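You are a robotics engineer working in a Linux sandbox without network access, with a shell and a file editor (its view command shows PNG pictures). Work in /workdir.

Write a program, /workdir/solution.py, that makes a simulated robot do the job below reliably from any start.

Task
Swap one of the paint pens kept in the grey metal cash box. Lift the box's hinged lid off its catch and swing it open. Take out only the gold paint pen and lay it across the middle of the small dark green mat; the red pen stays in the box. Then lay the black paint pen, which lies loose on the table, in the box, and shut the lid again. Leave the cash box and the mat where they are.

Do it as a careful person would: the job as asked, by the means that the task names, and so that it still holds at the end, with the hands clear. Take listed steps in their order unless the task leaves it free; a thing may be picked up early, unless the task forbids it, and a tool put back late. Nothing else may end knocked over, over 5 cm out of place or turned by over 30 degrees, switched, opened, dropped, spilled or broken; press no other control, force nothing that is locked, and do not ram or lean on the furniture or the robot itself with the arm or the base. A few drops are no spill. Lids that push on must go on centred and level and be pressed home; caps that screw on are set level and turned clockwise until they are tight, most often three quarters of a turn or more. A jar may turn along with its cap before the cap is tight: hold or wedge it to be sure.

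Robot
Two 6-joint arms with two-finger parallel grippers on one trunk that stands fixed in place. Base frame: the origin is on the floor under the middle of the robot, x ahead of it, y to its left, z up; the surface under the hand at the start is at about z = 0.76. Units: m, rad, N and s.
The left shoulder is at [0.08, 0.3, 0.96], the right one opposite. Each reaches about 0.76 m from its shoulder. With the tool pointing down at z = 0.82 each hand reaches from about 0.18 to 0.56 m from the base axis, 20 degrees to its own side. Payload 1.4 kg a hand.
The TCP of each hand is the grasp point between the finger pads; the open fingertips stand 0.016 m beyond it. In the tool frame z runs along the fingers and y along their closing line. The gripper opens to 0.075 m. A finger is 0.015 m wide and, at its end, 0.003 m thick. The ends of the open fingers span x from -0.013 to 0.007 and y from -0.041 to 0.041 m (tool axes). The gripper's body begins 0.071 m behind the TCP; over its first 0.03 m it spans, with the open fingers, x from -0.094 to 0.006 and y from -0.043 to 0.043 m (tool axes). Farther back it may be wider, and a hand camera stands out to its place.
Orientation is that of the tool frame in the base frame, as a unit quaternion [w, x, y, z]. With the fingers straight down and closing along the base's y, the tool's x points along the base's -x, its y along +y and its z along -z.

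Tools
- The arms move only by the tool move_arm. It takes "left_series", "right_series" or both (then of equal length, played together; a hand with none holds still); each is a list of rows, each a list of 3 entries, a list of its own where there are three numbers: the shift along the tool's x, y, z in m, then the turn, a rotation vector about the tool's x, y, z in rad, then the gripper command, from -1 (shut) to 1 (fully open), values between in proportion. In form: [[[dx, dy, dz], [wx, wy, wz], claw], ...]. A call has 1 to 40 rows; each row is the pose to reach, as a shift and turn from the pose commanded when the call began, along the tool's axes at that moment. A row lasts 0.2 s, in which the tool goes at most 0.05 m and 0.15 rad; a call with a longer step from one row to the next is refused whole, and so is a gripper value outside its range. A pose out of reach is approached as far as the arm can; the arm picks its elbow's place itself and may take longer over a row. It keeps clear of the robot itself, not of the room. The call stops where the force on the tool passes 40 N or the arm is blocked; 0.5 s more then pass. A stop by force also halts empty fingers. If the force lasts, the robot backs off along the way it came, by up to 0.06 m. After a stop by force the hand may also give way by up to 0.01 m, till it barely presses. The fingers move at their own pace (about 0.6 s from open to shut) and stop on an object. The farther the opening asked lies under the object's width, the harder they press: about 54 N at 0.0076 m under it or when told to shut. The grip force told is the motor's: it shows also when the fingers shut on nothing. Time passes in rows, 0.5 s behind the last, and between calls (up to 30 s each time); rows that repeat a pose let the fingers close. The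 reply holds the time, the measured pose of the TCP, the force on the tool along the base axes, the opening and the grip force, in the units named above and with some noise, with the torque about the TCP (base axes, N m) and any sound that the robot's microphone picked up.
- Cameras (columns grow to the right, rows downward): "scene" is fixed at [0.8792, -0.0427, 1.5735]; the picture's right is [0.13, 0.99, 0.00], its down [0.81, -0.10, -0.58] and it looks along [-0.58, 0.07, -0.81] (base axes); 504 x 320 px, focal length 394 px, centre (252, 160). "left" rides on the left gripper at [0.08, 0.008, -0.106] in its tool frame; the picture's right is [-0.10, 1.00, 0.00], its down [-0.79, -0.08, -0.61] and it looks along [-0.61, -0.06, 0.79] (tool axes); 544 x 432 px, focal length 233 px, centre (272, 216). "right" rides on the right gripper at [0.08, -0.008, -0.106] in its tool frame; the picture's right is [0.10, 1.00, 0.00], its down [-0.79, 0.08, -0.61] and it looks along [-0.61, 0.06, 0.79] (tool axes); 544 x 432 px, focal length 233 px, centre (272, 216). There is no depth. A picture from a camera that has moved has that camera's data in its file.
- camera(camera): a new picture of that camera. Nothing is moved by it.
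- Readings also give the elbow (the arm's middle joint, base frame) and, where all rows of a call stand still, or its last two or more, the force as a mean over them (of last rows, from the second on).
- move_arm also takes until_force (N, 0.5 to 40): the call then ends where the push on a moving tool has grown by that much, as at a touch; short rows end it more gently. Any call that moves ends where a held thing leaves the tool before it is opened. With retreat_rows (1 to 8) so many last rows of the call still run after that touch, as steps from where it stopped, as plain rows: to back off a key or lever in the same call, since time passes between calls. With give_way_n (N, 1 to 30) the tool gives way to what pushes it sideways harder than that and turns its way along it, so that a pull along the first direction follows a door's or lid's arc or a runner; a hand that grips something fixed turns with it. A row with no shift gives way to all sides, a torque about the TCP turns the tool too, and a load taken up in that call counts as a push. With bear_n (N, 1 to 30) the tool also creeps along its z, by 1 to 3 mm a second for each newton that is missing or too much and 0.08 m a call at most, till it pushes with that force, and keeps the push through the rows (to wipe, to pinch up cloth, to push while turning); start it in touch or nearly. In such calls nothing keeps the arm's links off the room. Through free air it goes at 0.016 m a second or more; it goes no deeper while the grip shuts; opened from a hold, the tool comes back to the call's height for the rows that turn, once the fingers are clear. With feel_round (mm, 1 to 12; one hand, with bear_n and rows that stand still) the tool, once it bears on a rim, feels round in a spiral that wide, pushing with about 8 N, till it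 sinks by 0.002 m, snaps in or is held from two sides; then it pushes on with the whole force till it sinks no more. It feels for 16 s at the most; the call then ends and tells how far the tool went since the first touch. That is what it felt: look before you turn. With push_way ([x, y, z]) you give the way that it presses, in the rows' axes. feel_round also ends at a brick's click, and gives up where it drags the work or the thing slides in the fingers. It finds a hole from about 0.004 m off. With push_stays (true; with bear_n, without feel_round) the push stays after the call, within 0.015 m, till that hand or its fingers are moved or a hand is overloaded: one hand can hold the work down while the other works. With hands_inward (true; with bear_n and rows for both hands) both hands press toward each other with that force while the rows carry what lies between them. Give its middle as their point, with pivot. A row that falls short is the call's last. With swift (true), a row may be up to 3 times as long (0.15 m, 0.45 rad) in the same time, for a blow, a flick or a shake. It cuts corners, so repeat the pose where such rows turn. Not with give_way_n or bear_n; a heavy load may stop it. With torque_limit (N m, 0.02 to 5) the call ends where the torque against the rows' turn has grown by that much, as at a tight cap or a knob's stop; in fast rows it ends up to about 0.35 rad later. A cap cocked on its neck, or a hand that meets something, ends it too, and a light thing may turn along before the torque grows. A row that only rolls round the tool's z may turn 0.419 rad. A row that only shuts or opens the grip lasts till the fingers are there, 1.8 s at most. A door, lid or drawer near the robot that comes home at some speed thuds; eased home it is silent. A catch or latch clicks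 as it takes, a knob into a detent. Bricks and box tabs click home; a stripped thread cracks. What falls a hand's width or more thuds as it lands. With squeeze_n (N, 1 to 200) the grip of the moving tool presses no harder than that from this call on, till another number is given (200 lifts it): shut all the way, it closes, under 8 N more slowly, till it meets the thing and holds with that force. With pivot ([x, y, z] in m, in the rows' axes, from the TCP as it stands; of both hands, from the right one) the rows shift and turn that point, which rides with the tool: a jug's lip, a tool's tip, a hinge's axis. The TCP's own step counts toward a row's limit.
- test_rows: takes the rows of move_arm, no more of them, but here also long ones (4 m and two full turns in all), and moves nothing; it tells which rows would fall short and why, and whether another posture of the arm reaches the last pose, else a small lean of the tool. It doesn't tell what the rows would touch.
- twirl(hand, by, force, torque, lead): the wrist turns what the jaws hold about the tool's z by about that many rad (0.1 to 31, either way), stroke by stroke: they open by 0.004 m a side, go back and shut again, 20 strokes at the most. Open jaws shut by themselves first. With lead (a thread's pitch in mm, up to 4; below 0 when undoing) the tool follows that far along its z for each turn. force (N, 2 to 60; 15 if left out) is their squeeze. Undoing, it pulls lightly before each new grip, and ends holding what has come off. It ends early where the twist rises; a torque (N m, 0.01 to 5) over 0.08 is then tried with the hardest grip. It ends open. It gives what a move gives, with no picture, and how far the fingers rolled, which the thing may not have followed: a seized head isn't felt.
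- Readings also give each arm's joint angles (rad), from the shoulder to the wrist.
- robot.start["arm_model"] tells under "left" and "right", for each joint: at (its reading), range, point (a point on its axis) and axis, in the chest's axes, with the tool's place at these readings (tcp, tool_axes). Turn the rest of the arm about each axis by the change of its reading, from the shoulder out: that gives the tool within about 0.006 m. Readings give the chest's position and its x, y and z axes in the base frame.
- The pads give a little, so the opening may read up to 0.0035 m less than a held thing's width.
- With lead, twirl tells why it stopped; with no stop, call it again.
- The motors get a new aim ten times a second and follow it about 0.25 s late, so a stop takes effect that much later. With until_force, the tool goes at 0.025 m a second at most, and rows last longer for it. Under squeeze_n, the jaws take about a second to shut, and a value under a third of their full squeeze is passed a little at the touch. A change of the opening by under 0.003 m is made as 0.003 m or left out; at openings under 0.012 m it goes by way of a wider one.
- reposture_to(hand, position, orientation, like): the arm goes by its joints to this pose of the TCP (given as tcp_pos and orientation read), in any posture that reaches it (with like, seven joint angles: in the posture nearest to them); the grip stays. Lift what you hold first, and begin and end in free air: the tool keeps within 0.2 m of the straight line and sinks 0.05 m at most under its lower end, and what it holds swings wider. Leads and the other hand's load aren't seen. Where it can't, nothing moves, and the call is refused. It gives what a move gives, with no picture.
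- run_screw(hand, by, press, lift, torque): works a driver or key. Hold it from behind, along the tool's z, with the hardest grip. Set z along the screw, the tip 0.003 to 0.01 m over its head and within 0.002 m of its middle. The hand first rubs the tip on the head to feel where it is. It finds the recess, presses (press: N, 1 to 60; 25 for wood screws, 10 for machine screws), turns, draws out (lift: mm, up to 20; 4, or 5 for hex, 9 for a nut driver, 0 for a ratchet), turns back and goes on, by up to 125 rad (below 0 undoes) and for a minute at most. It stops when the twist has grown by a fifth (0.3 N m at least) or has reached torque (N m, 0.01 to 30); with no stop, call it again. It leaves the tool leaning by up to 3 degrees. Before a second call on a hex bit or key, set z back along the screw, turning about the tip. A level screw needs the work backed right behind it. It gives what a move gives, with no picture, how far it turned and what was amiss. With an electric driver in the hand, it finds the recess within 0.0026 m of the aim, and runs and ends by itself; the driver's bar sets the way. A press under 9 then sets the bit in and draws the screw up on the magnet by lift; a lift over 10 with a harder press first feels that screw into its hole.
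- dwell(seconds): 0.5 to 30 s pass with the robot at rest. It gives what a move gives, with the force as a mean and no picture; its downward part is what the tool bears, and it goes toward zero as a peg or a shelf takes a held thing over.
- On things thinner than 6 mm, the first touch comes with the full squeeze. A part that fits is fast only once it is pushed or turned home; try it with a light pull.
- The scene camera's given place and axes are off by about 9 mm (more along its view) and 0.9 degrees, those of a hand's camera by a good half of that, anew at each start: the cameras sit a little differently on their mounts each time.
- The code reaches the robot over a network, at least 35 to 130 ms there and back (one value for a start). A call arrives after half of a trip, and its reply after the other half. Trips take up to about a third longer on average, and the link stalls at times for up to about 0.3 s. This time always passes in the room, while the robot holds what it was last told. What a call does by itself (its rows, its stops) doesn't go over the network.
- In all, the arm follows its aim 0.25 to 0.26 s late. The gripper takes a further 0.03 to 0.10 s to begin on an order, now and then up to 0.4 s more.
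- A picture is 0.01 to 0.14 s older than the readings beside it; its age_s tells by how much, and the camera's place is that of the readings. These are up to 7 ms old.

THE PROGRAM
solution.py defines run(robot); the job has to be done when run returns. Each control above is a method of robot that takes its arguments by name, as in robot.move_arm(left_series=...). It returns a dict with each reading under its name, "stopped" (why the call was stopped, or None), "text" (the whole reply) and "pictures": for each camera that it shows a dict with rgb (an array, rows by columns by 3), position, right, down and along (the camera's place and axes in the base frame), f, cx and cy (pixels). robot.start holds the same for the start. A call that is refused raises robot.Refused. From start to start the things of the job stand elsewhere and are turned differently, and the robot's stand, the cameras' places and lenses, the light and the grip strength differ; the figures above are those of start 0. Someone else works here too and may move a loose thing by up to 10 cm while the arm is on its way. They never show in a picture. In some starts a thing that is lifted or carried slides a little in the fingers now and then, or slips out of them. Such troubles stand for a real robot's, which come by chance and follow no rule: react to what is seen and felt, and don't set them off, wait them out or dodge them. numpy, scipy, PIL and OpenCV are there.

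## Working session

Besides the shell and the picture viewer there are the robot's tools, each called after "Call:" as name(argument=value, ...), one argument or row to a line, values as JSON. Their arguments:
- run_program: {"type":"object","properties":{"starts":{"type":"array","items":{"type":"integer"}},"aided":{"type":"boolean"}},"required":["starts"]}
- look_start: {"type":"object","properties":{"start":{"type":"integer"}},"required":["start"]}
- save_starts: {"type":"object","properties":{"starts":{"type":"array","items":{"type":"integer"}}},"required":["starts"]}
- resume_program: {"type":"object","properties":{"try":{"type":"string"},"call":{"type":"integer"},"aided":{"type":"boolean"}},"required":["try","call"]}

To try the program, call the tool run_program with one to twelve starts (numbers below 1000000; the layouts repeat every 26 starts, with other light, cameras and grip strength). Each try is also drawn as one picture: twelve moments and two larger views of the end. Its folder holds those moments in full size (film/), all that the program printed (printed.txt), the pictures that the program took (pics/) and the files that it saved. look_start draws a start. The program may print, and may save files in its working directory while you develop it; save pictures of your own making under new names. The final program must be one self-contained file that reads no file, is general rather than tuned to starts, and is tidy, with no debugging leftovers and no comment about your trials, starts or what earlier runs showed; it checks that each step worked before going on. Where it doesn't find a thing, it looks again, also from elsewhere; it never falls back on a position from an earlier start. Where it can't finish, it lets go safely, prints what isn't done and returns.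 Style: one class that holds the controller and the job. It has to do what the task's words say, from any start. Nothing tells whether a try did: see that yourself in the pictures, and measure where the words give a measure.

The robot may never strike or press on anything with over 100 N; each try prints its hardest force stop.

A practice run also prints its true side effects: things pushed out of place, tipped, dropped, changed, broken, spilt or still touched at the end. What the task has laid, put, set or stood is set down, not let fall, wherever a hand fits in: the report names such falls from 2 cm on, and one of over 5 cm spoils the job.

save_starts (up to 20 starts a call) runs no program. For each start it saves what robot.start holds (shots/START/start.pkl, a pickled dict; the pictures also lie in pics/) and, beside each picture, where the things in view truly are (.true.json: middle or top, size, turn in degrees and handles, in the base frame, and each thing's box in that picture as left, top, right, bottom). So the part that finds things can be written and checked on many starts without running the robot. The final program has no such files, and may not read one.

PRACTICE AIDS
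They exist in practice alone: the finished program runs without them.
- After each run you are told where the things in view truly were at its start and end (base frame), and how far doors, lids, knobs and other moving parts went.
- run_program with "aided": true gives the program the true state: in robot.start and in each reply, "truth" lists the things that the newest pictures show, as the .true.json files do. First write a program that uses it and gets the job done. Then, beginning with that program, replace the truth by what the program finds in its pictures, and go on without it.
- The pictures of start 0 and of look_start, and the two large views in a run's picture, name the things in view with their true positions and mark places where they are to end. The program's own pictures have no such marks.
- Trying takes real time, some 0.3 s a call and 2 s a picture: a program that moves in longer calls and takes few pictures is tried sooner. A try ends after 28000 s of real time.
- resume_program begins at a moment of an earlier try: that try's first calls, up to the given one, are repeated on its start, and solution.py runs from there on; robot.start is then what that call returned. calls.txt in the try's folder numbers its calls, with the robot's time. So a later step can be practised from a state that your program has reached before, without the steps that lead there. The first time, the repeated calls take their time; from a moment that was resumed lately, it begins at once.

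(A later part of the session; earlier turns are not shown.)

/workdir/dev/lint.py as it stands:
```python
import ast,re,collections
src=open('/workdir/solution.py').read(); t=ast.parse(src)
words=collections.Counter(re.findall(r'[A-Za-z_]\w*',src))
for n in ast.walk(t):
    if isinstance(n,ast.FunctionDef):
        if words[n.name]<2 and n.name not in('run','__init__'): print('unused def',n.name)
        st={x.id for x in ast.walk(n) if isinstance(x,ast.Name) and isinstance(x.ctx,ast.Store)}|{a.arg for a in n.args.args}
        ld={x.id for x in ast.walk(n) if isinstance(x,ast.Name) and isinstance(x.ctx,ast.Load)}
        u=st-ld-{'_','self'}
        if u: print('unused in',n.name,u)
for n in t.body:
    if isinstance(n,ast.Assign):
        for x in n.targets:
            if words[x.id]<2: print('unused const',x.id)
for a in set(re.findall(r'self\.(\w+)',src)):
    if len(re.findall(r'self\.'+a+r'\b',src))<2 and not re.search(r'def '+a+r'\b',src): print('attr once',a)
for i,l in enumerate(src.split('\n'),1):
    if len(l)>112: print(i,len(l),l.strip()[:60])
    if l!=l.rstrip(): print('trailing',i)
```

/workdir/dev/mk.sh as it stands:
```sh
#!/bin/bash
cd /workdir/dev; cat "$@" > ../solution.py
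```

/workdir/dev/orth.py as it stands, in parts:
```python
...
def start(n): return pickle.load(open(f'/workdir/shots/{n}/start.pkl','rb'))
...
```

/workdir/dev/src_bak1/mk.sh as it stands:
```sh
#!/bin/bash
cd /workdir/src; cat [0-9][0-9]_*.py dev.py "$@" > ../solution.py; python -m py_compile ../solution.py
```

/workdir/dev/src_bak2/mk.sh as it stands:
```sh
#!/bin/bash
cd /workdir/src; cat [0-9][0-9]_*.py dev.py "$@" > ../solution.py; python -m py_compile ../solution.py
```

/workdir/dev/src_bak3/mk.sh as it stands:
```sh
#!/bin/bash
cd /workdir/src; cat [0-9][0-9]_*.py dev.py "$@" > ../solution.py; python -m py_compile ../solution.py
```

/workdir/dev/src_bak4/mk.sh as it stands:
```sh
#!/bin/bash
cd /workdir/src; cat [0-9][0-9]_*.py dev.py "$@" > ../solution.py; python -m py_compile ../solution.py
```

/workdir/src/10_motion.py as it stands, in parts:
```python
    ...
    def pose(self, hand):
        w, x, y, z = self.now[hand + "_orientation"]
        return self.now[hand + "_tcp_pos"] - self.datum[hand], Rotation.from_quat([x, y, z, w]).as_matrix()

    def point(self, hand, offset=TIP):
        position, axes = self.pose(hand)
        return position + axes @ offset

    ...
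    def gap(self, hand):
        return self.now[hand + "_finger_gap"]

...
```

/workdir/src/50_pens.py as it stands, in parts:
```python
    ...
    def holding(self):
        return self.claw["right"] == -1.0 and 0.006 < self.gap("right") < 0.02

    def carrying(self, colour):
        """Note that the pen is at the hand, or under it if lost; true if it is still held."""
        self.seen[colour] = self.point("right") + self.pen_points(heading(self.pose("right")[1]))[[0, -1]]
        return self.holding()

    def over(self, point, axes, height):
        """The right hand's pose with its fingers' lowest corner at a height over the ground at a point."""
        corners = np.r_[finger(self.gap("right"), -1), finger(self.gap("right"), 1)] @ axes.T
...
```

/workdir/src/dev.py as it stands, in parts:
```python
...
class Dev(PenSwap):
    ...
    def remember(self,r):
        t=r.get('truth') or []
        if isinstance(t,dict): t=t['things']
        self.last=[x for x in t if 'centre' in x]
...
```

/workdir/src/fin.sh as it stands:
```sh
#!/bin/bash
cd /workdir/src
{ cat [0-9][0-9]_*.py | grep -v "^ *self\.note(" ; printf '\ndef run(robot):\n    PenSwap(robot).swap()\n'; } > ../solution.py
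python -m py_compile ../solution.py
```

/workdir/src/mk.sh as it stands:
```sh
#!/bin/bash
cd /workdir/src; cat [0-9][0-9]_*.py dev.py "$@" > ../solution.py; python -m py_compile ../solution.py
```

View /workdir/pics/w.png

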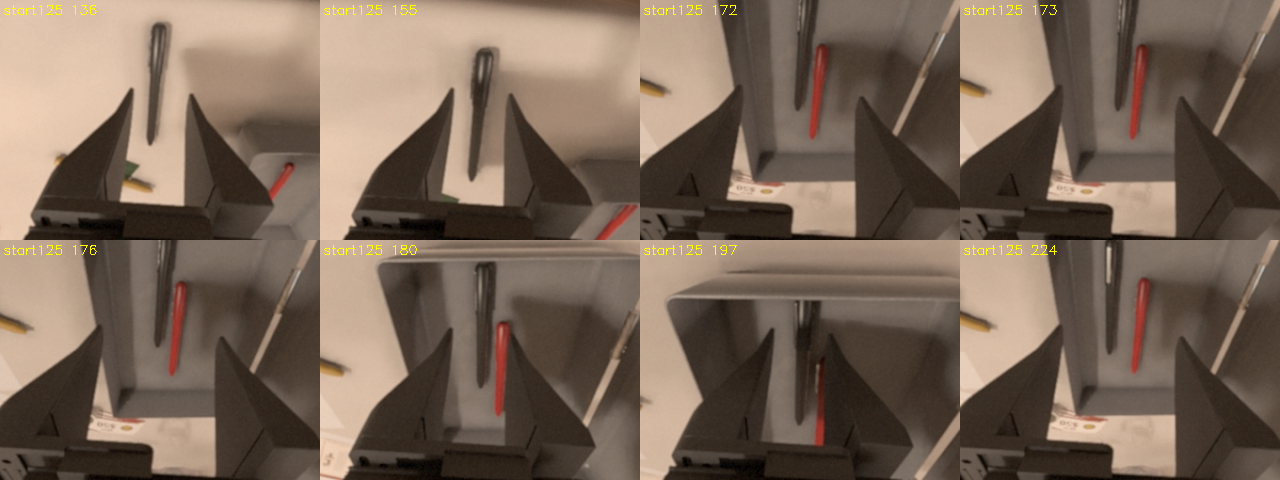

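View /workdir/pics/v.png

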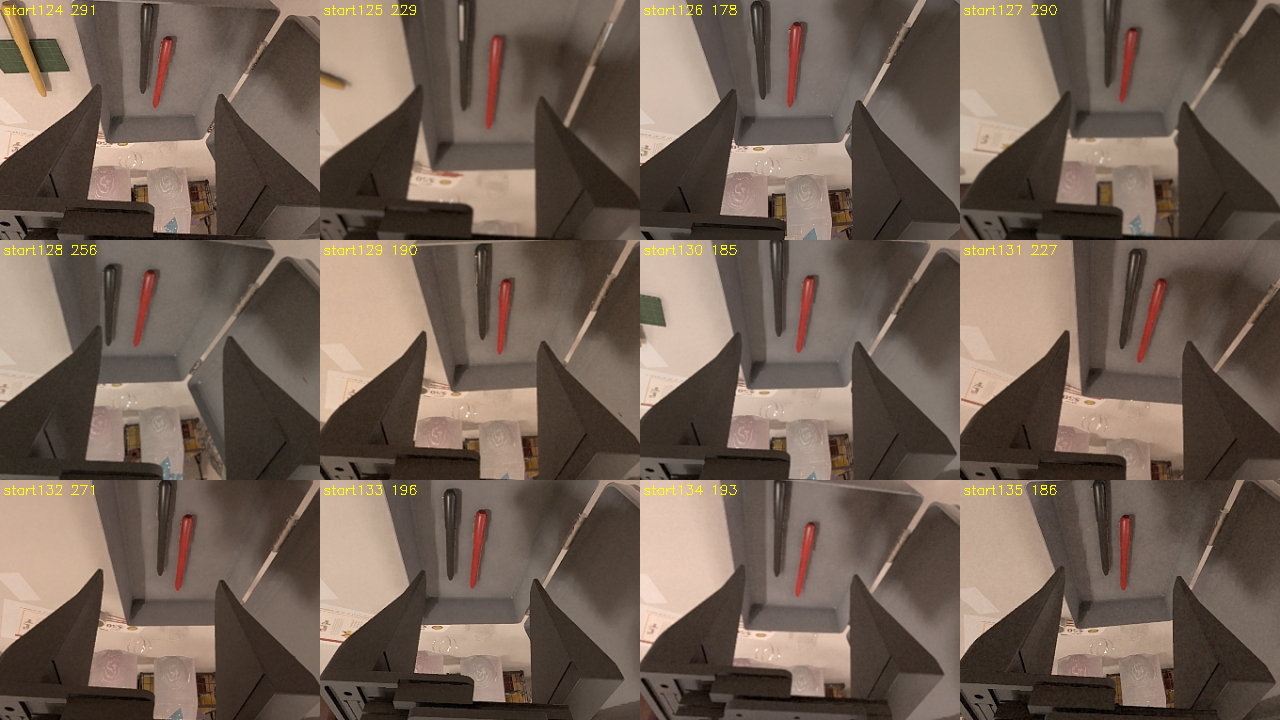

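```bash
cd /workdir; cat > solution.py <<'E'
def run(robot):
    t = robot.start["text"].split("\n")
    print([l for l in t if not l.startswith(("left_", "chest", "right_elbow", "truth"))][:16])
    r = robot.camera(camera="right")
    r = robot.camera(camera="scene")
    r = robot.dwell(seconds=1.0)
    print(r["right_finger_gap"])
    r = robot.camera(camera="right")
    print([(x.get("name"), x.get("middle")) for x in r.get("truth", []) if "pen" in str(x.get("name"))])
E
cat src/dev.py | head -60
```

```text
import pickle, base64
np.set_printoptions(precision=4, suppress=True, linewidth=170)
class Dev(PenSwap):
    def __init__(self, robot, state=None):
        if state:
            self.__dict__.update(pickle.loads(base64.b64decode(state))); self.robot=robot; self.now={**self.now,**robot.start}
        else:
            super().__init__(robot); self.calls=0; self.seen={}
        self.states={}; self.remember(robot.start)
    def remember(self,r):
        t=r.get('truth') or []
        if isinstance(t,dict): t=t['things']
        self.last=[x for x in t if 'centre' in x]
    def truth(self,name): return [x for x in self.last if x['name']==name]
    def save(self):
        d={k:v for k,v in self.__dict__.items() if k not in('robot','states','out','buf')}; d['now']={k:v for k,v in self.now.items() if k not in('pictures',)}
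        self.states[self.now['clock']]=pickle.dumps(d); pickle.dump(self.states,open('states.pkl','wb'))
    def play(self,paths,**o):
        ok=super().play(paths,**o); self.remember(self.now); self.save()
        extra=[l for l in self.now['text'].split('\n') if not l.startswith(('stops so far','clock','left_','right_','chest','left joints','right joints'))]
        if extra: print('   ',self.now['clock'],[e[:150] for e in extra])
        return ok
    def picture(self,cam):
        r=self.robot.camera(camera=cam); self.remember(r); pic=r['pictures'][cam]; self.calls+=1
        d={k:v for k,v in {**self.now,**r}.items() if k!='pictures'}; d['pic']=dict(pic); d['box']=(getattr(self,'box_centre',None),getattr(self,'box_axes',None))
        d['mount']=self.mount; d['extra']=dict(wrist=self.wrist,datum=dict(self.datum),tray=self.tray,seen=dict(self.seen)); pickle.dump(d,open(f'{self.calls:02d}_{cam}.pkl','wb')); self.save(); return dict(pic)
    def state(self):
        l=self.truth('cash box lid'); b=self.truth('cash box')
        if not(l and b): return ''
        self.first=getattr(self,'first',np.array(b[0]['centre'][:2]))
        return f"lid {l[0]['now']} box {((np.array(b[0]['centre'][:2])-self.box_centre[:2])*1000).round(0)} moved {((b[0]['centre'][:2]-self.first)*1000).round()} {b[0]['yaw']} {b[0]['tilt']}"
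    def push_of(self, hand, offset=TIP):
        """The force that the tool exerts, from how far the joints trail their command."""
        (position, axes), (aim, aim_axes) = self.pose(hand), self.aim[hand]
        angles = self.angles(hand)
        here, here_axes, jacobian = self.forward(hand, angles)
        aimed = self.inverse(hand, (here + aim - position, aim_axes @ axes.T @ here_axes))[0]
        levers = jacobian[:3].T + np.cross(jacobian[3:].T, axes @ offset)
        torques = STIFFNESS * (aimed - angles)[JOINTS]
        return np.linalg.lstsq(levers / FRICTION[:, None], torques / FRICTION, rcond=None)[0]

    quiet=False
    def pens(self):
        return ' '.join(f"{t['name'][-3:]}{(np.array(t['centre'])*1000-[0,0,760]).round().astype(int).tolist()}/{t.get('yaw')}/{t.get('tilt')}" for t in self.last if t['name'] in('paint pen','small craft mat'))
    def note(self,tag):
        if self.quiet: return
        if tag[:5]=='level': print(f"{self.now['clock']:.1f}",tag,self.truth('cash box')[0]['centre'] if self.truth('cash box') else ''); return
        if self.tray is not None and tag.split()[0] in('sink','grip','off','pen','test','stub','datum','level'):
            if tag[:4]!='test' or 'short' in tag: print(f"{self.now['clock']:.1f}",tag[:30] if tag[0]=='t' else tag,self.pens() if tag[0] not in 'st' else '')
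            return
        print(f"{self.now['clock']:.1f}",tag,'R',(self.in_box(self.point('right',HEEL))*1000).round(1),self.push_of('right',HEEL).round(1),'L',(self.in_box(self.point('left'))*1000).round(0),self.push_of('left').round(0),self.state())
    def spot(self,thing,view,centre,reach):
        ok=super().spot(thing,view,centre,reach)
        if not self.quiet: print(f"{self.now['clock']:.1f} pic {self.calls} spot",thing,(self.seen[thing][:,:2]*1000).round().ravel() if ok else None)
        return ok
    def cheapest(self,ch):
        r=super().cheapest(ch)
        if not self.quiet: print('    plan',(r[0]*1000).round(),[(round(float(c[0]),1),np.round(c[2]).tolist()) for c in ch if c[1] is r[0] and c[2] is r[2]])
        return r
```

Call:
resume_program(
  try="runs/077_start125",
  call=140,
  aided=true,
)

```text
start 125: the program ran to its end; ended at 199 s after 4 calls; force stops 0; side effects: pen was dropped, not set down; paint pen was let fall 8 cm into its place; picture: runs/078_start125/film.png
truly, at the start (base frame, m): cash box lid middle [0.47, 0.048, 0.836], turned to -0.0 degrees (shut 0.0, open 105.0); paint pen middle [0.436, 0.033, 0.77], turned -90.0 degrees; small craft mat middle [0.469, -0.181, 0.761], turned -27.0 degrees; paint pen middle [0.336, -0.13, 0.766], turned -90.0 degrees; paint pen cap middle [0.283, -0.131, 0.766], turned -90.0 degrees; tape backing middle [0.574, -0.186, 0.76], its own corners [[0.61, -0.166, 0.76], [0.536, -0.17, 0.76], [0.538, -0.206, 0.76], [0.613, -0.202, 0.76]], 100% lying open; tape backing middle [0.627, -0.293, 0.76], its own corners [[0.63, -0.266, 0.76], [0.603, -0.28, 0.76], [0.624, -0.319, 0.76], [0.651, -0.305, 0.76]], 100% lying open; 50 dollar hang tag middle [0.402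, 0.537, 0.76], turned -177.0 degrees; 35 dollar hang tag middle [0.345, 0.537, 0.76], turned 180.0 degrees; cash box middle [0.47, 0.05, 0.786], turned 0.0 degrees; ribbon offcut middle [0.64, -0.417, 0.762]; fern gift bow middle [0.653, 0.441, 0.986], turned -88.0 degrees; fern gift bag middle [0.686, 0.451, 0.861]; fern gift bag front handle middle [0.671, 0.445, 1.003], turned -88.0 degrees; bottle cap middle [0.694, 0.484, 0.914], turned -83.0 degrees; cellophane sleeve middle [0.724, -0.212, 0.76], its own corners [[0.84, -0.197, 0.76], [0.672, -0.108, 0.76], [0.608, -0.227, 0.76], [0.776, -0.316, 0.76]], 100% lying open
truly, at the end (base frame, m): cash box lid middle [0.471, 0.185, 0.894], turned to 105.0 degrees (shut 0.0, open 105.0); paint pen middle [0.465, -0.179, 0.768], turned -26.0 degrees; small craft mat middle [0.469, -0.181, 0.761], turned -27.0 degrees; paint pen middle [0.44, 0.033, 0.77], turned -89.0 degrees; cash box top [0.476, 0.055, 0.764], turned 3.0 degrees; paint pen cap middle [0.388, 0.032, 0.771], turned -89.0 degrees; paint pen cap middle [0.44, 0.053, 0.77], turned -87.0 degrees; cash box middle [0.476, 0.056, 0.786], turned 3.0 degrees; paint pen middle [0.492, 0.056, 0.77], turned -87.0 degrees; paint pen cap middle [0.442, -0.227, 0.768], turned -26.0 degrees; tape backing middle [0.574, -0.186, 0.76], its own corners [[0.61, -0.166, 0.76], [0.536, -0.17, 0.76], [0.538, -0.206, 0.76], [0.613, -0.202, 0.76]], 100% lying open; tape roll middle [0.661, -0.08, 0.769], turned -90.0 degrees; 25 dollar price card middle [0.7, -0.023, 0.761], its own corners [[0.693, 0.027, 0.76], [0.66, -0.055, 0.76], [0.707, -0.074, 0.76], [0.741, 0.008, 0.76]], 100% lying open; fern gift bow middle [0.653, 0.441, 0.986], turned -88.0 degrees; 35 dollar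 price card middle [0.705, -0.028, 0.762], its own corners [[0.693, 0.021, 0.761], [0.669, -0.064, 0.761], [0.718, -0.078, 0.76], [0.742, 0.007, 0.761]], 100% lying open; 50 dollar price card middle [0.71, -0.034, 0.762], its own corners [[0.694, 0.015, 0.762], [0.676, -0.072, 0.761], [0.726, -0.082, 0.76], [0.744, 0.005, 0.761]], 100% lying open
truly, parts that move: cash box lid turns from 0 (shut) to 105 (open) degrees: -0 at the start, -0 to 105 on the way, 105 at the end
['clock: 197.2', 'right_tcp_pos: [0.4099, 0.0318, 0.8383]', 'right_orientation: [0.047, -0.029, 0.998, 0.004]', 'right_wrist_force: [0.2, 0.7, -0.1]', 'right_torque: [0.01, -0.04, -0.01]', 'right_finger_gap: 0.0', 'right_grasp_force: 18.2', 'right_joint angles: [0.721, 1.028, 0.0, 0.84, 1.196, 1.623, 0.661]', "right joints allow a turn about the tool's z of: [1.396, -2.793]", 'stopped in row 7 (right hand): the held thing left the tool; the commanded pose is now the measured one']
0.0
[('paint pen', None), ('paint pen', None), ('paint pen cap', None), ('paint pen cap', None), ('paint pen', None), ('paint pen cap', None)]
```

```bash
cd /workdir; cat > src/t23.py <<'E'
def run(robot):
    robot.start.setdefault("arm_model", None)
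    c = Dev(robot)
    def show(tag):
        r = robot.camera(camera="right"); c.remember(r); c.now = {**c.now, **r}
        p, a = c.pose("right")
        print(tag, c.now["clock"], "gap", c.gap("right"), "force", c.now["right_grasp_force"], "tip", (c.point("right") * 1000).round(1), "z", a[:, 2].round(3))
        for t in c.last:
            if t["name"] == "paint pen" and t["centre"][2] > 0.78:
                print("    ", {k: t[k] for k in t if k in ("centre", "yaw", "tilt", "size")}, "in tool", (a.T @ (np.array(t["centre"]) - p) * 1000).round(1))
    show("start")
    for i in range(3):
        c.now = robot.dwell(seconds=2.0); show("rest")
E
bash src/mk.sh t23.py; cat src/state.txt | head -c 300; for f in 18 19 20 21 22; do echo "--- t$f"; head -c 500 src/t$f.py; done
```

```text
STATE="gASVGSUAAAAAAAB9lCiMA25vd5R9lCiMB3N0b3BwZWSUTowEdGV4dJRYbQMAAGNsb2NrOiA4OC43CmxlZnRfdGNwX3BvczogWzAuNDk5NCwgMC4xNDE1LCAwLjgwODFdCmxlZnRfb3JpZW50YXRpb246IFstMC4zMzEsIC0wLjYyOCwgMC42MzEsIC0wLjMxM10KbGVmdF93cmlzdF9mb3JjZTogWy0wLjIsIDE4LjIsIDAuNF0KbGVmdF90b3JxdWU6IFswLjM2LCAtMC4yNCwgMC4yNV0KbGVm--- t18
def run(robot):
    c=Dev(robot,STATE)
    front,rear=c.heel(),c.in_box(c.point('left')); flex=(front[1]-c.front[1]+c.rear[1]-rear[1])/2; c.front[1]+=flex; c.rear[1]-=flex
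    c.clamp((20,3,10),(20,3,20)); c.picture('scene'); c.picture('right')
    c.front[1:]=c.heel()[1:]
    c.clamp((1.0,3.0,20),step=0.03); c.picture('scene')
    for k in range(5):
        c.front[1]-=0.006; c.clamp((1.0,3.0,20))
    c.picture('scene'); c.picture('right')
--- t19
class T(Dev):
    tries=0
    def release_catch(self,squeeze):
        self.tries+=1
        ok=super().release_catch(SQ if self.tries==1 else squeeze); print('PROP',ok,self.state()); return ok
def run(robot):
    c=T(robot)
    def f(): c.sight_fingers(); c.open_box(); print('PROP end',c.state())
    logged(c,f); print('\n'.join(l[:150] for l in c.buf.getvalue().split('\n') if 'PROP' in l or '(1.0, 0, 5)' in l or ', 3, 20)' in l or '(1.0, 3.0, 0)' in l))
SQ=21
--- t20
class T(Dev):
    tries=0
    def release_catch(self,squeeze):
        self.tries+=1
        ok=super().release_catch(SQ if self.tries==1 else squeeze); print('off PROP',ok,self.state()); return ok
    def slide_back(self):
        print('off home',self.home,self.box_centre); super().slide_back(); print('off end',self.state())
def run(robot):
    c=T(robot); logged(c,c.swap); print('\n'.join(l[:150] for l in c.buf.getvalue().split('\n') if '(8, 0, 0)' in l or '(0, 0, 0)' in l))
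SQ=21; SLID=0.0
--- t21
def run(robot):
    print(robot.start['text'])
--- t22
class T(Dev):
    n=0
    def gold_offset(self):
        r=super().gold_offset()
        if np.isfinite(r):
            self.n+=1
            if self.n<=2: return 0.03
        return r
def run(robot):
    c=T(robot)
    def f(): c.sight_fingers(); c.open_box(); c.take_out_gold()
    logged(c,f); print([l for l in c.buf.getvalue().split('\n') if ' stub ' in l][:0],[l.split()[2][:5] for l in c.buf.getvalue().split('\n') if ' stub ' in l])
```

Call:
resume_program(
  try="runs/077_start125",
  call=138,
  aided=true,
)

```text
start 125: the program ran to its end; ended at 202 s after 7 calls; force stops 0; side effects: pen/cap is still touched; picture: runs/079_start125/film.png
truly, at the start (base frame, m): cash box lid middle [0.47, 0.048, 0.836], turned to -0.0 degrees (shut 0.0, open 105.0); paint pen middle [0.436, 0.033, 0.77], turned -90.0 degrees; small craft mat middle [0.469, -0.181, 0.761], turned -27.0 degrees; paint pen middle [0.336, -0.13, 0.766], turned -90.0 degrees; paint pen cap middle [0.283, -0.131, 0.766], turned -90.0 degrees; tape backing middle [0.574, -0.186, 0.76], its own corners [[0.61, -0.166, 0.76], [0.536, -0.17, 0.76], [0.538, -0.206, 0.76], [0.613, -0.202, 0.76]], 100% lying open; tape backing middle [0.627, -0.293, 0.76], its own corners [[0.63, -0.266, 0.76], [0.603, -0.28, 0.76], [0.624, -0.319, 0.76], [0.651, -0.305, 0.76]], 100% lying open; 50 dollar hang tag middle [0.402, 0.537, 0.76], turned -177.0 degrees; 35 dollar hang tag middle [0.345, 0.537, 0.76], turned 180.0 degrees; cash box middle [0.47, 0.05, 0.786], turned 0.0 degrees; ribbon offcut middle [0.64, -0.417, 0.762]; fern gift bow middle [0.653, 0.441, 0.986], turned -88.0 degrees; fern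 gift bag middle [0.686, 0.451, 0.861]; fern gift bag front handle middle [0.671, 0.445, 1.003], turned -88.0 degrees; bottle cap middle [0.694, 0.484, 0.914], turned -83.0 degrees; cellophane sleeve middle [0.724, -0.212, 0.76], its own corners [[0.84, -0.197, 0.76], [0.672, -0.108, 0.76], [0.608, -0.227, 0.76], [0.776, -0.316, 0.76]], 100% lying open
truly, at the end (base frame, m): cash box lid middle [0.471, 0.185, 0.894], turned to 105.0 degrees (shut 0.0, open 105.0); paint pen middle [0.465, -0.179, 0.768], turned -26.0 degrees; small craft mat middle [0.469, -0.181, 0.761], turned -27.0 degrees; paint pen middle [0.335, -0.132, 0.853], turned -91.0 degrees; cash box top [0.476, 0.056, 0.764], turned 3.0 degrees; paint pen cap middle [0.282, -0.132, 0.854], turned -91.0 degrees; paint pen cap middle [0.442, -0.227, 0.768], turned -26.0 degrees; paint pen cap middle [0.44, 0.053, 0.77], turned -87.0 degrees; cash box middle [0.476, 0.056, 0.786], turned 3.0 degrees; paint pen middle [0.492, 0.056, 0.77], turned -87.0 degrees; fern gift bow middle [0.653, 0.441, 0.986], turned -88.0 degrees; tape backing middle [0.574, -0.186, 0.76], its own corners [[0.61, -0.166, 0.76], [0.536, -0.17, 0.76], [0.538, -0.206, 0.76], [0.613, -0.202, 0.76]], 100% lying open; fern gift bag front handle middle [0.671, 0.445, 1.003], turned -88.0 degrees; fern gift bag middle [0.686, 0.451, 0.861]; 50 dollar hang tag middle [0.402, 0.537, 0.76], turned -177.0 degrees; bottle cap middle [0.694, 0.484, 0.914], turned -83.0 degrees
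truly, parts that move: cash box lid turns from 0 (shut) to 105 (open) degrees: -0 at the start, -0 to 105 on the way, 105 at the end
start 194.5 gap 0.0136 force 46.5 tip [ 293.  -126.1  851.3] z [ 0.072 -0.01  -0.997]
     {'centre': [0.334, -0.132, 0.853], 'size': [0.011, 0.011, 0.128], 'yaw': -91.0, 'tilt': 89} in tool [-43.9  -6.2  17.3]
rest 197.1 gap 0.0133 force 47.2 tip [ 293.6 -126.3  851.3] z [ 0.074 -0.01  -0.997]
     {'centre': [0.334, -0.132, 0.853], 'size': [0.011, 0.011, 0.128], 'yaw': -91.0, 'tilt': 89} in tool [-43.4  -6.   17.3]
rest 199.7 gap 0.0133 force 46.5 tip [ 293.9 -125.9  851.4] z [ 0.074 -0.01  -0.997]
     {'centre': [0.335, -0.132, 0.853], 'size': [0.011, 0.011, 0.128], 'yaw': -91.0, 'tilt': 89} in tool [-44.1  -6.4  17.5]
rest 202.3 gap 0.0133 force 46.6 tip [ 294.1 -125.8  851.6] z [ 0.074 -0.01  -0.997]
     {'centre': [0.335, -0.132, 0.853], 'size': [0.011, 0.011, 0.128], 'yaw': -91.0, 'tilt': 89} in tool [-43.9  -6.5  17.7]
```

```bash
cd /workdir; grep -n "note(" src/50_pens.py | cut -c1-200; echo; for f in $(grep -l "held thing left" runs/*/log.txt runs/*/printed.txt 2>/dev/null | xargs -n1 dirname | sort -u); do g=$f/log.txt; [ -f $g ] || g=$f/printed.txt; echo "== $f"; grep -E "held thing left|^[0-9.]+ grip" $g | cut -c1-110 | sed 's/the commanded.*//' ; done | tail -90
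```

```text
56:        self.note("test " + text)
138:        self.note(f"sink {height:.4f} {(self.pose('right')[0] - goal[0]).round(4)}")
179:        self.note(f"datum {self.datum['right'][2]:.4f}")
200:        self.note(f"grip {self.gap('right')} {self.now['right_grasp_force']} {(self.point('right') - point).round(4)}")
213:        self.note("pen laid")
224:            self.note(f"stub {self.stub}")

== runs/007_start10
    ['stopped in row 3 (left hand): the held thing left the tool; 
== runs/050_start1
94.2 grip 0.0244 16.6 pen[496, 38, 10]/-96.0/90 mat[491, -358, 1]/-77.0/0 pen[386, -130, 6]/-90.0/90 pen[543, 
112.6 grip 0.0127 16.9 pen[497, 28, 10]/-99.0/89 mat[491, -358, 1]/-77.0/0 pen[386, -130, 6]/-90.0/90 pen[533,
141.1 grip 0.0125 17.6 pen[503, -356, 9]/-79.0/89 mat[488, -355, 1]/-77.0/0 pen[386, -130, 6]/-90.0/90 pen[533
    147.1 ['stopped in row 1 (right hand): the held thing left the tool; 
172.5 grip 0.0122 19.4 pen[480, -344, 8]/-79.0/90 mat[487, -355, 1]/-77.0/0 pen[386, -130, 6]/-90.0/90 pen[533
203.4 grip 0.0138 16.9 pen[494, -356, 9]/-72.0/89 mat[487, -357, 1]/-77.0/0 pen[388, -113, 6]/-87.0/90 pen[533
== runs/053_start11
109.4 grip 0.0137 16.1 [0.001  0.0003 0.0036] pen[441, 85, 10]/-91.0/90 mat[465, -62, 1]/30.0/0 pen[336, -80, 
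    112.6 ['stopped in row 1 (right hand): the held thing left the tool; 
168.3 grip 0.0114 20.4 [0.0043 0.0003 0.0079] pen[433, 104, 11]/-115.0/90 mat[465, -62, 1]/30.0/0 pen[336, -80
    206.4 ['stopped in row 1 (right hand): the held thing left the tool; 
265.4 grip 0.0117 19.2 [-0.0011 -0.0006  0.0038] pen[459, -69, 8]/-151.0/90 mat[465, -62, 1]/30.0/0 pen[337, -
    267.3 ['stopped in row 4 (right hand): the held thing left the tool; 
328.6 grip 0.0118 20.0 [-0.0006 -0.0018  0.0013] pen[459, -69, 8]/-151.0/90 mat[465, -62, 1]/30.0/0 pen[331, -
== runs/054_start2
113.8 grip 0.0134 16.4 [-0.0003  0.0006  0.0091] pen[490, 94, 10]/-88.0/90 mat[541, -217, 1]/-78.0/0 pen[386, 
200.1 grip 0.0134 16.3 [ 0.0005 -0.0001  0.0051] pen[541, -214, 8]/-78.0/90 mat[538, -218, 1]/-78.0/0 pen[386,
    202.0 ['stopped in row 4 (right hand): the held thing left the tool; 
246.0 grip 0.0118 18.0 [0.0022 0.001  0.0092] pen[541, -214, 8]/-78.0/90 mat[538, -218, 1]/-78.0/0 pen[379, -7
== runs/055_start11
    112.0 ['stopped in row 1 (right hand): the held thing left the tool; 
== runs/057_start64
110.5 grip 0.0132 47.4 [-0.001   0.0002  0.0049] pen[491, 80, 10]/-91.0/90 mat[520, -315, 1]/-142.0/0 pen[386,
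    112.7 ['stopped in row 5 (right hand): the held thing left the tool; 
158.0 grip 0.0116 47.1 [-0.0006  0.0012  0.0061] pen[488, 86, 10]/86.0/90 mat[520, -315, 1]/-142.0/0 pen[386, 
243.6 grip 0.0132 48.2 [-0.0011  0.0001  0.005 ] pen[521, -312, 8]/37.0/90 mat[520, -315, 1]/-142.0/0 pen[387,
== runs/058_start62
100.7 grip 0.0133 45.1 [0.0002 0.0007 0.0026] pen[440, 31, 10]/-93.0/90 mat[414, -207, 1]/-32.0/0 pen[336, -13
175.6 grip 0.0133 45.0 [ 0.0004 -0.0004  0.0019] pen[414, -206, 8]/-29.0/90 mat[415, -206, 1]/-32.0/0 pen[337,
    177.5 ['stopped in row 5 (right hand): the held thing left the tool; 
221.6 grip 0.0126 38.7 [-0.0003 -0.0006  0.0023] pen[414, -206, 8]/-29.0/90 mat[415, -206, 1]/-32.0/0 pen[336,
== runs/058_start68
115.2 grip 0.0132 37.2 [0.0003 0.0002 0.0054] pen[444, 83, 11]/-92.0/90 mat[363, -216, 1]/165.0/0 pen[336, -80
    116.9 ['stopped in row 5 (right hand): the held thing left the tool; 
160.5 grip 0.0113 47.9 [-0.0004 -0.0005  0.0044] pen[437, 86, 10]/-41.0/89 mat[363, -216, 1]/165.0/0 pen[336, 
== runs/063_start53
151.7 grip 0.0 20.1 [0.0016 0.0033 0.01  ] pen[495, 50, 10]/-88.0/90 mat[491, -358, 1]/-77.0/0 pen[386, -130, 
195.5 grip 0.0093 44.4 [0.0014 0.001  0.0122] pen[494, 47, 13]/-91.0/89 mat[491, -358, 1]/-77.0/0 pen[386, -13
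    218.0 ['stopped in row 5 (right hand): the held thing left the tool; 
272.0 grip 0.0134 43.1 [ 0.002  -0.0012  0.0007] pen[508, -353, 9]/-70.0/89 mat[498, -357, 1]/-71.0/0 pen[386,
360.0 grip 0.0131 44.8 [0.0014 0.0011 0.0045] pen[497, -359, 8]/-72.0/90 mat[498, -357, 1]/-71.0/0 pen[387, -1
== runs/068_start60
114.9 grip 0.0133 47.2 [-0.0014  0.0005  0.0045] pen[438, 94, 11]/-95.0/89 mat[474, -69, 1]/-46.0/0 pen[336, -
210.9 grip 0.0115 46.7 [-0.0008  0.0005  0.0034] pen[477, -67, 8]/-46.0/90 mat[474, -69, 1]/-46.0/0 pen[337, -
    212.9 ['stopped in row 5 (right hand): the held thing left the tool; 
279.9 grip 0.0096 46.0 [-0.0002 -0.0009  0.0027] pen[477, -67, 8]/-46.0/90 mat[474, -69, 1]/-46.0/0 pen[322, -
== runs/078_start125
['clock: 197.2', 'right_tcp_pos: [0.4099, 0.0318, 0.8383]', 'right_orientation: [0.047, -0.029, 0.998, 0.004]'
```

```bash
cd /workdir; python - <<'E'
p='src/50_pens.py'; s=open(p).read()
old='''[[0, -1]]
        return self.holding()
'''
new='''[[0, -1]]
        if not self.holding():
            print(f"The {colour} pen has slipped out of the fingers.")
        return self.holding()
'''
assert s.count(old)==1
open(p,'w').write(s.replace(old,new))
E
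bash src/fin.sh; python dev/lint.py; diff dev/final_v2.py solution.py; cp solution.py dev/final_v3.py; md5sum solution.py
for s in 131 132 134; do echo $s; grep -B4 -m1 reposture runs/077_start$s/calls.txt | tr '\n' ';'; tail -n1 runs/077_start$s/calls.txt; done
```

```text
988a989,990
>         if not self.holding():
>             print(f"The {colour} pen has slipped out of the fingers.")
48381034f17210c79913cc2576ad8d51  solution.py
131
140 200.7 s move_arm;141 202.7 s move_arm;142 203.9 s move_arm;143 205.8 s move_arm;144 206.6 s reposture_to;212 320.8 s move_arm
132
136 193.7 s move_arm;137 195.5 s move_arm;138 196.6 s move_arm;139 199.0 s move_arm;140 199.8 s reposture_to;253 358.1 s move_arm
134
178 265.3 s move_arm;179 266.4 s move_arm;180 267.4 s move_arm;181 270.6 s move_arm;182 271.4 s reposture_to;183 272.3 s reposture_to
```

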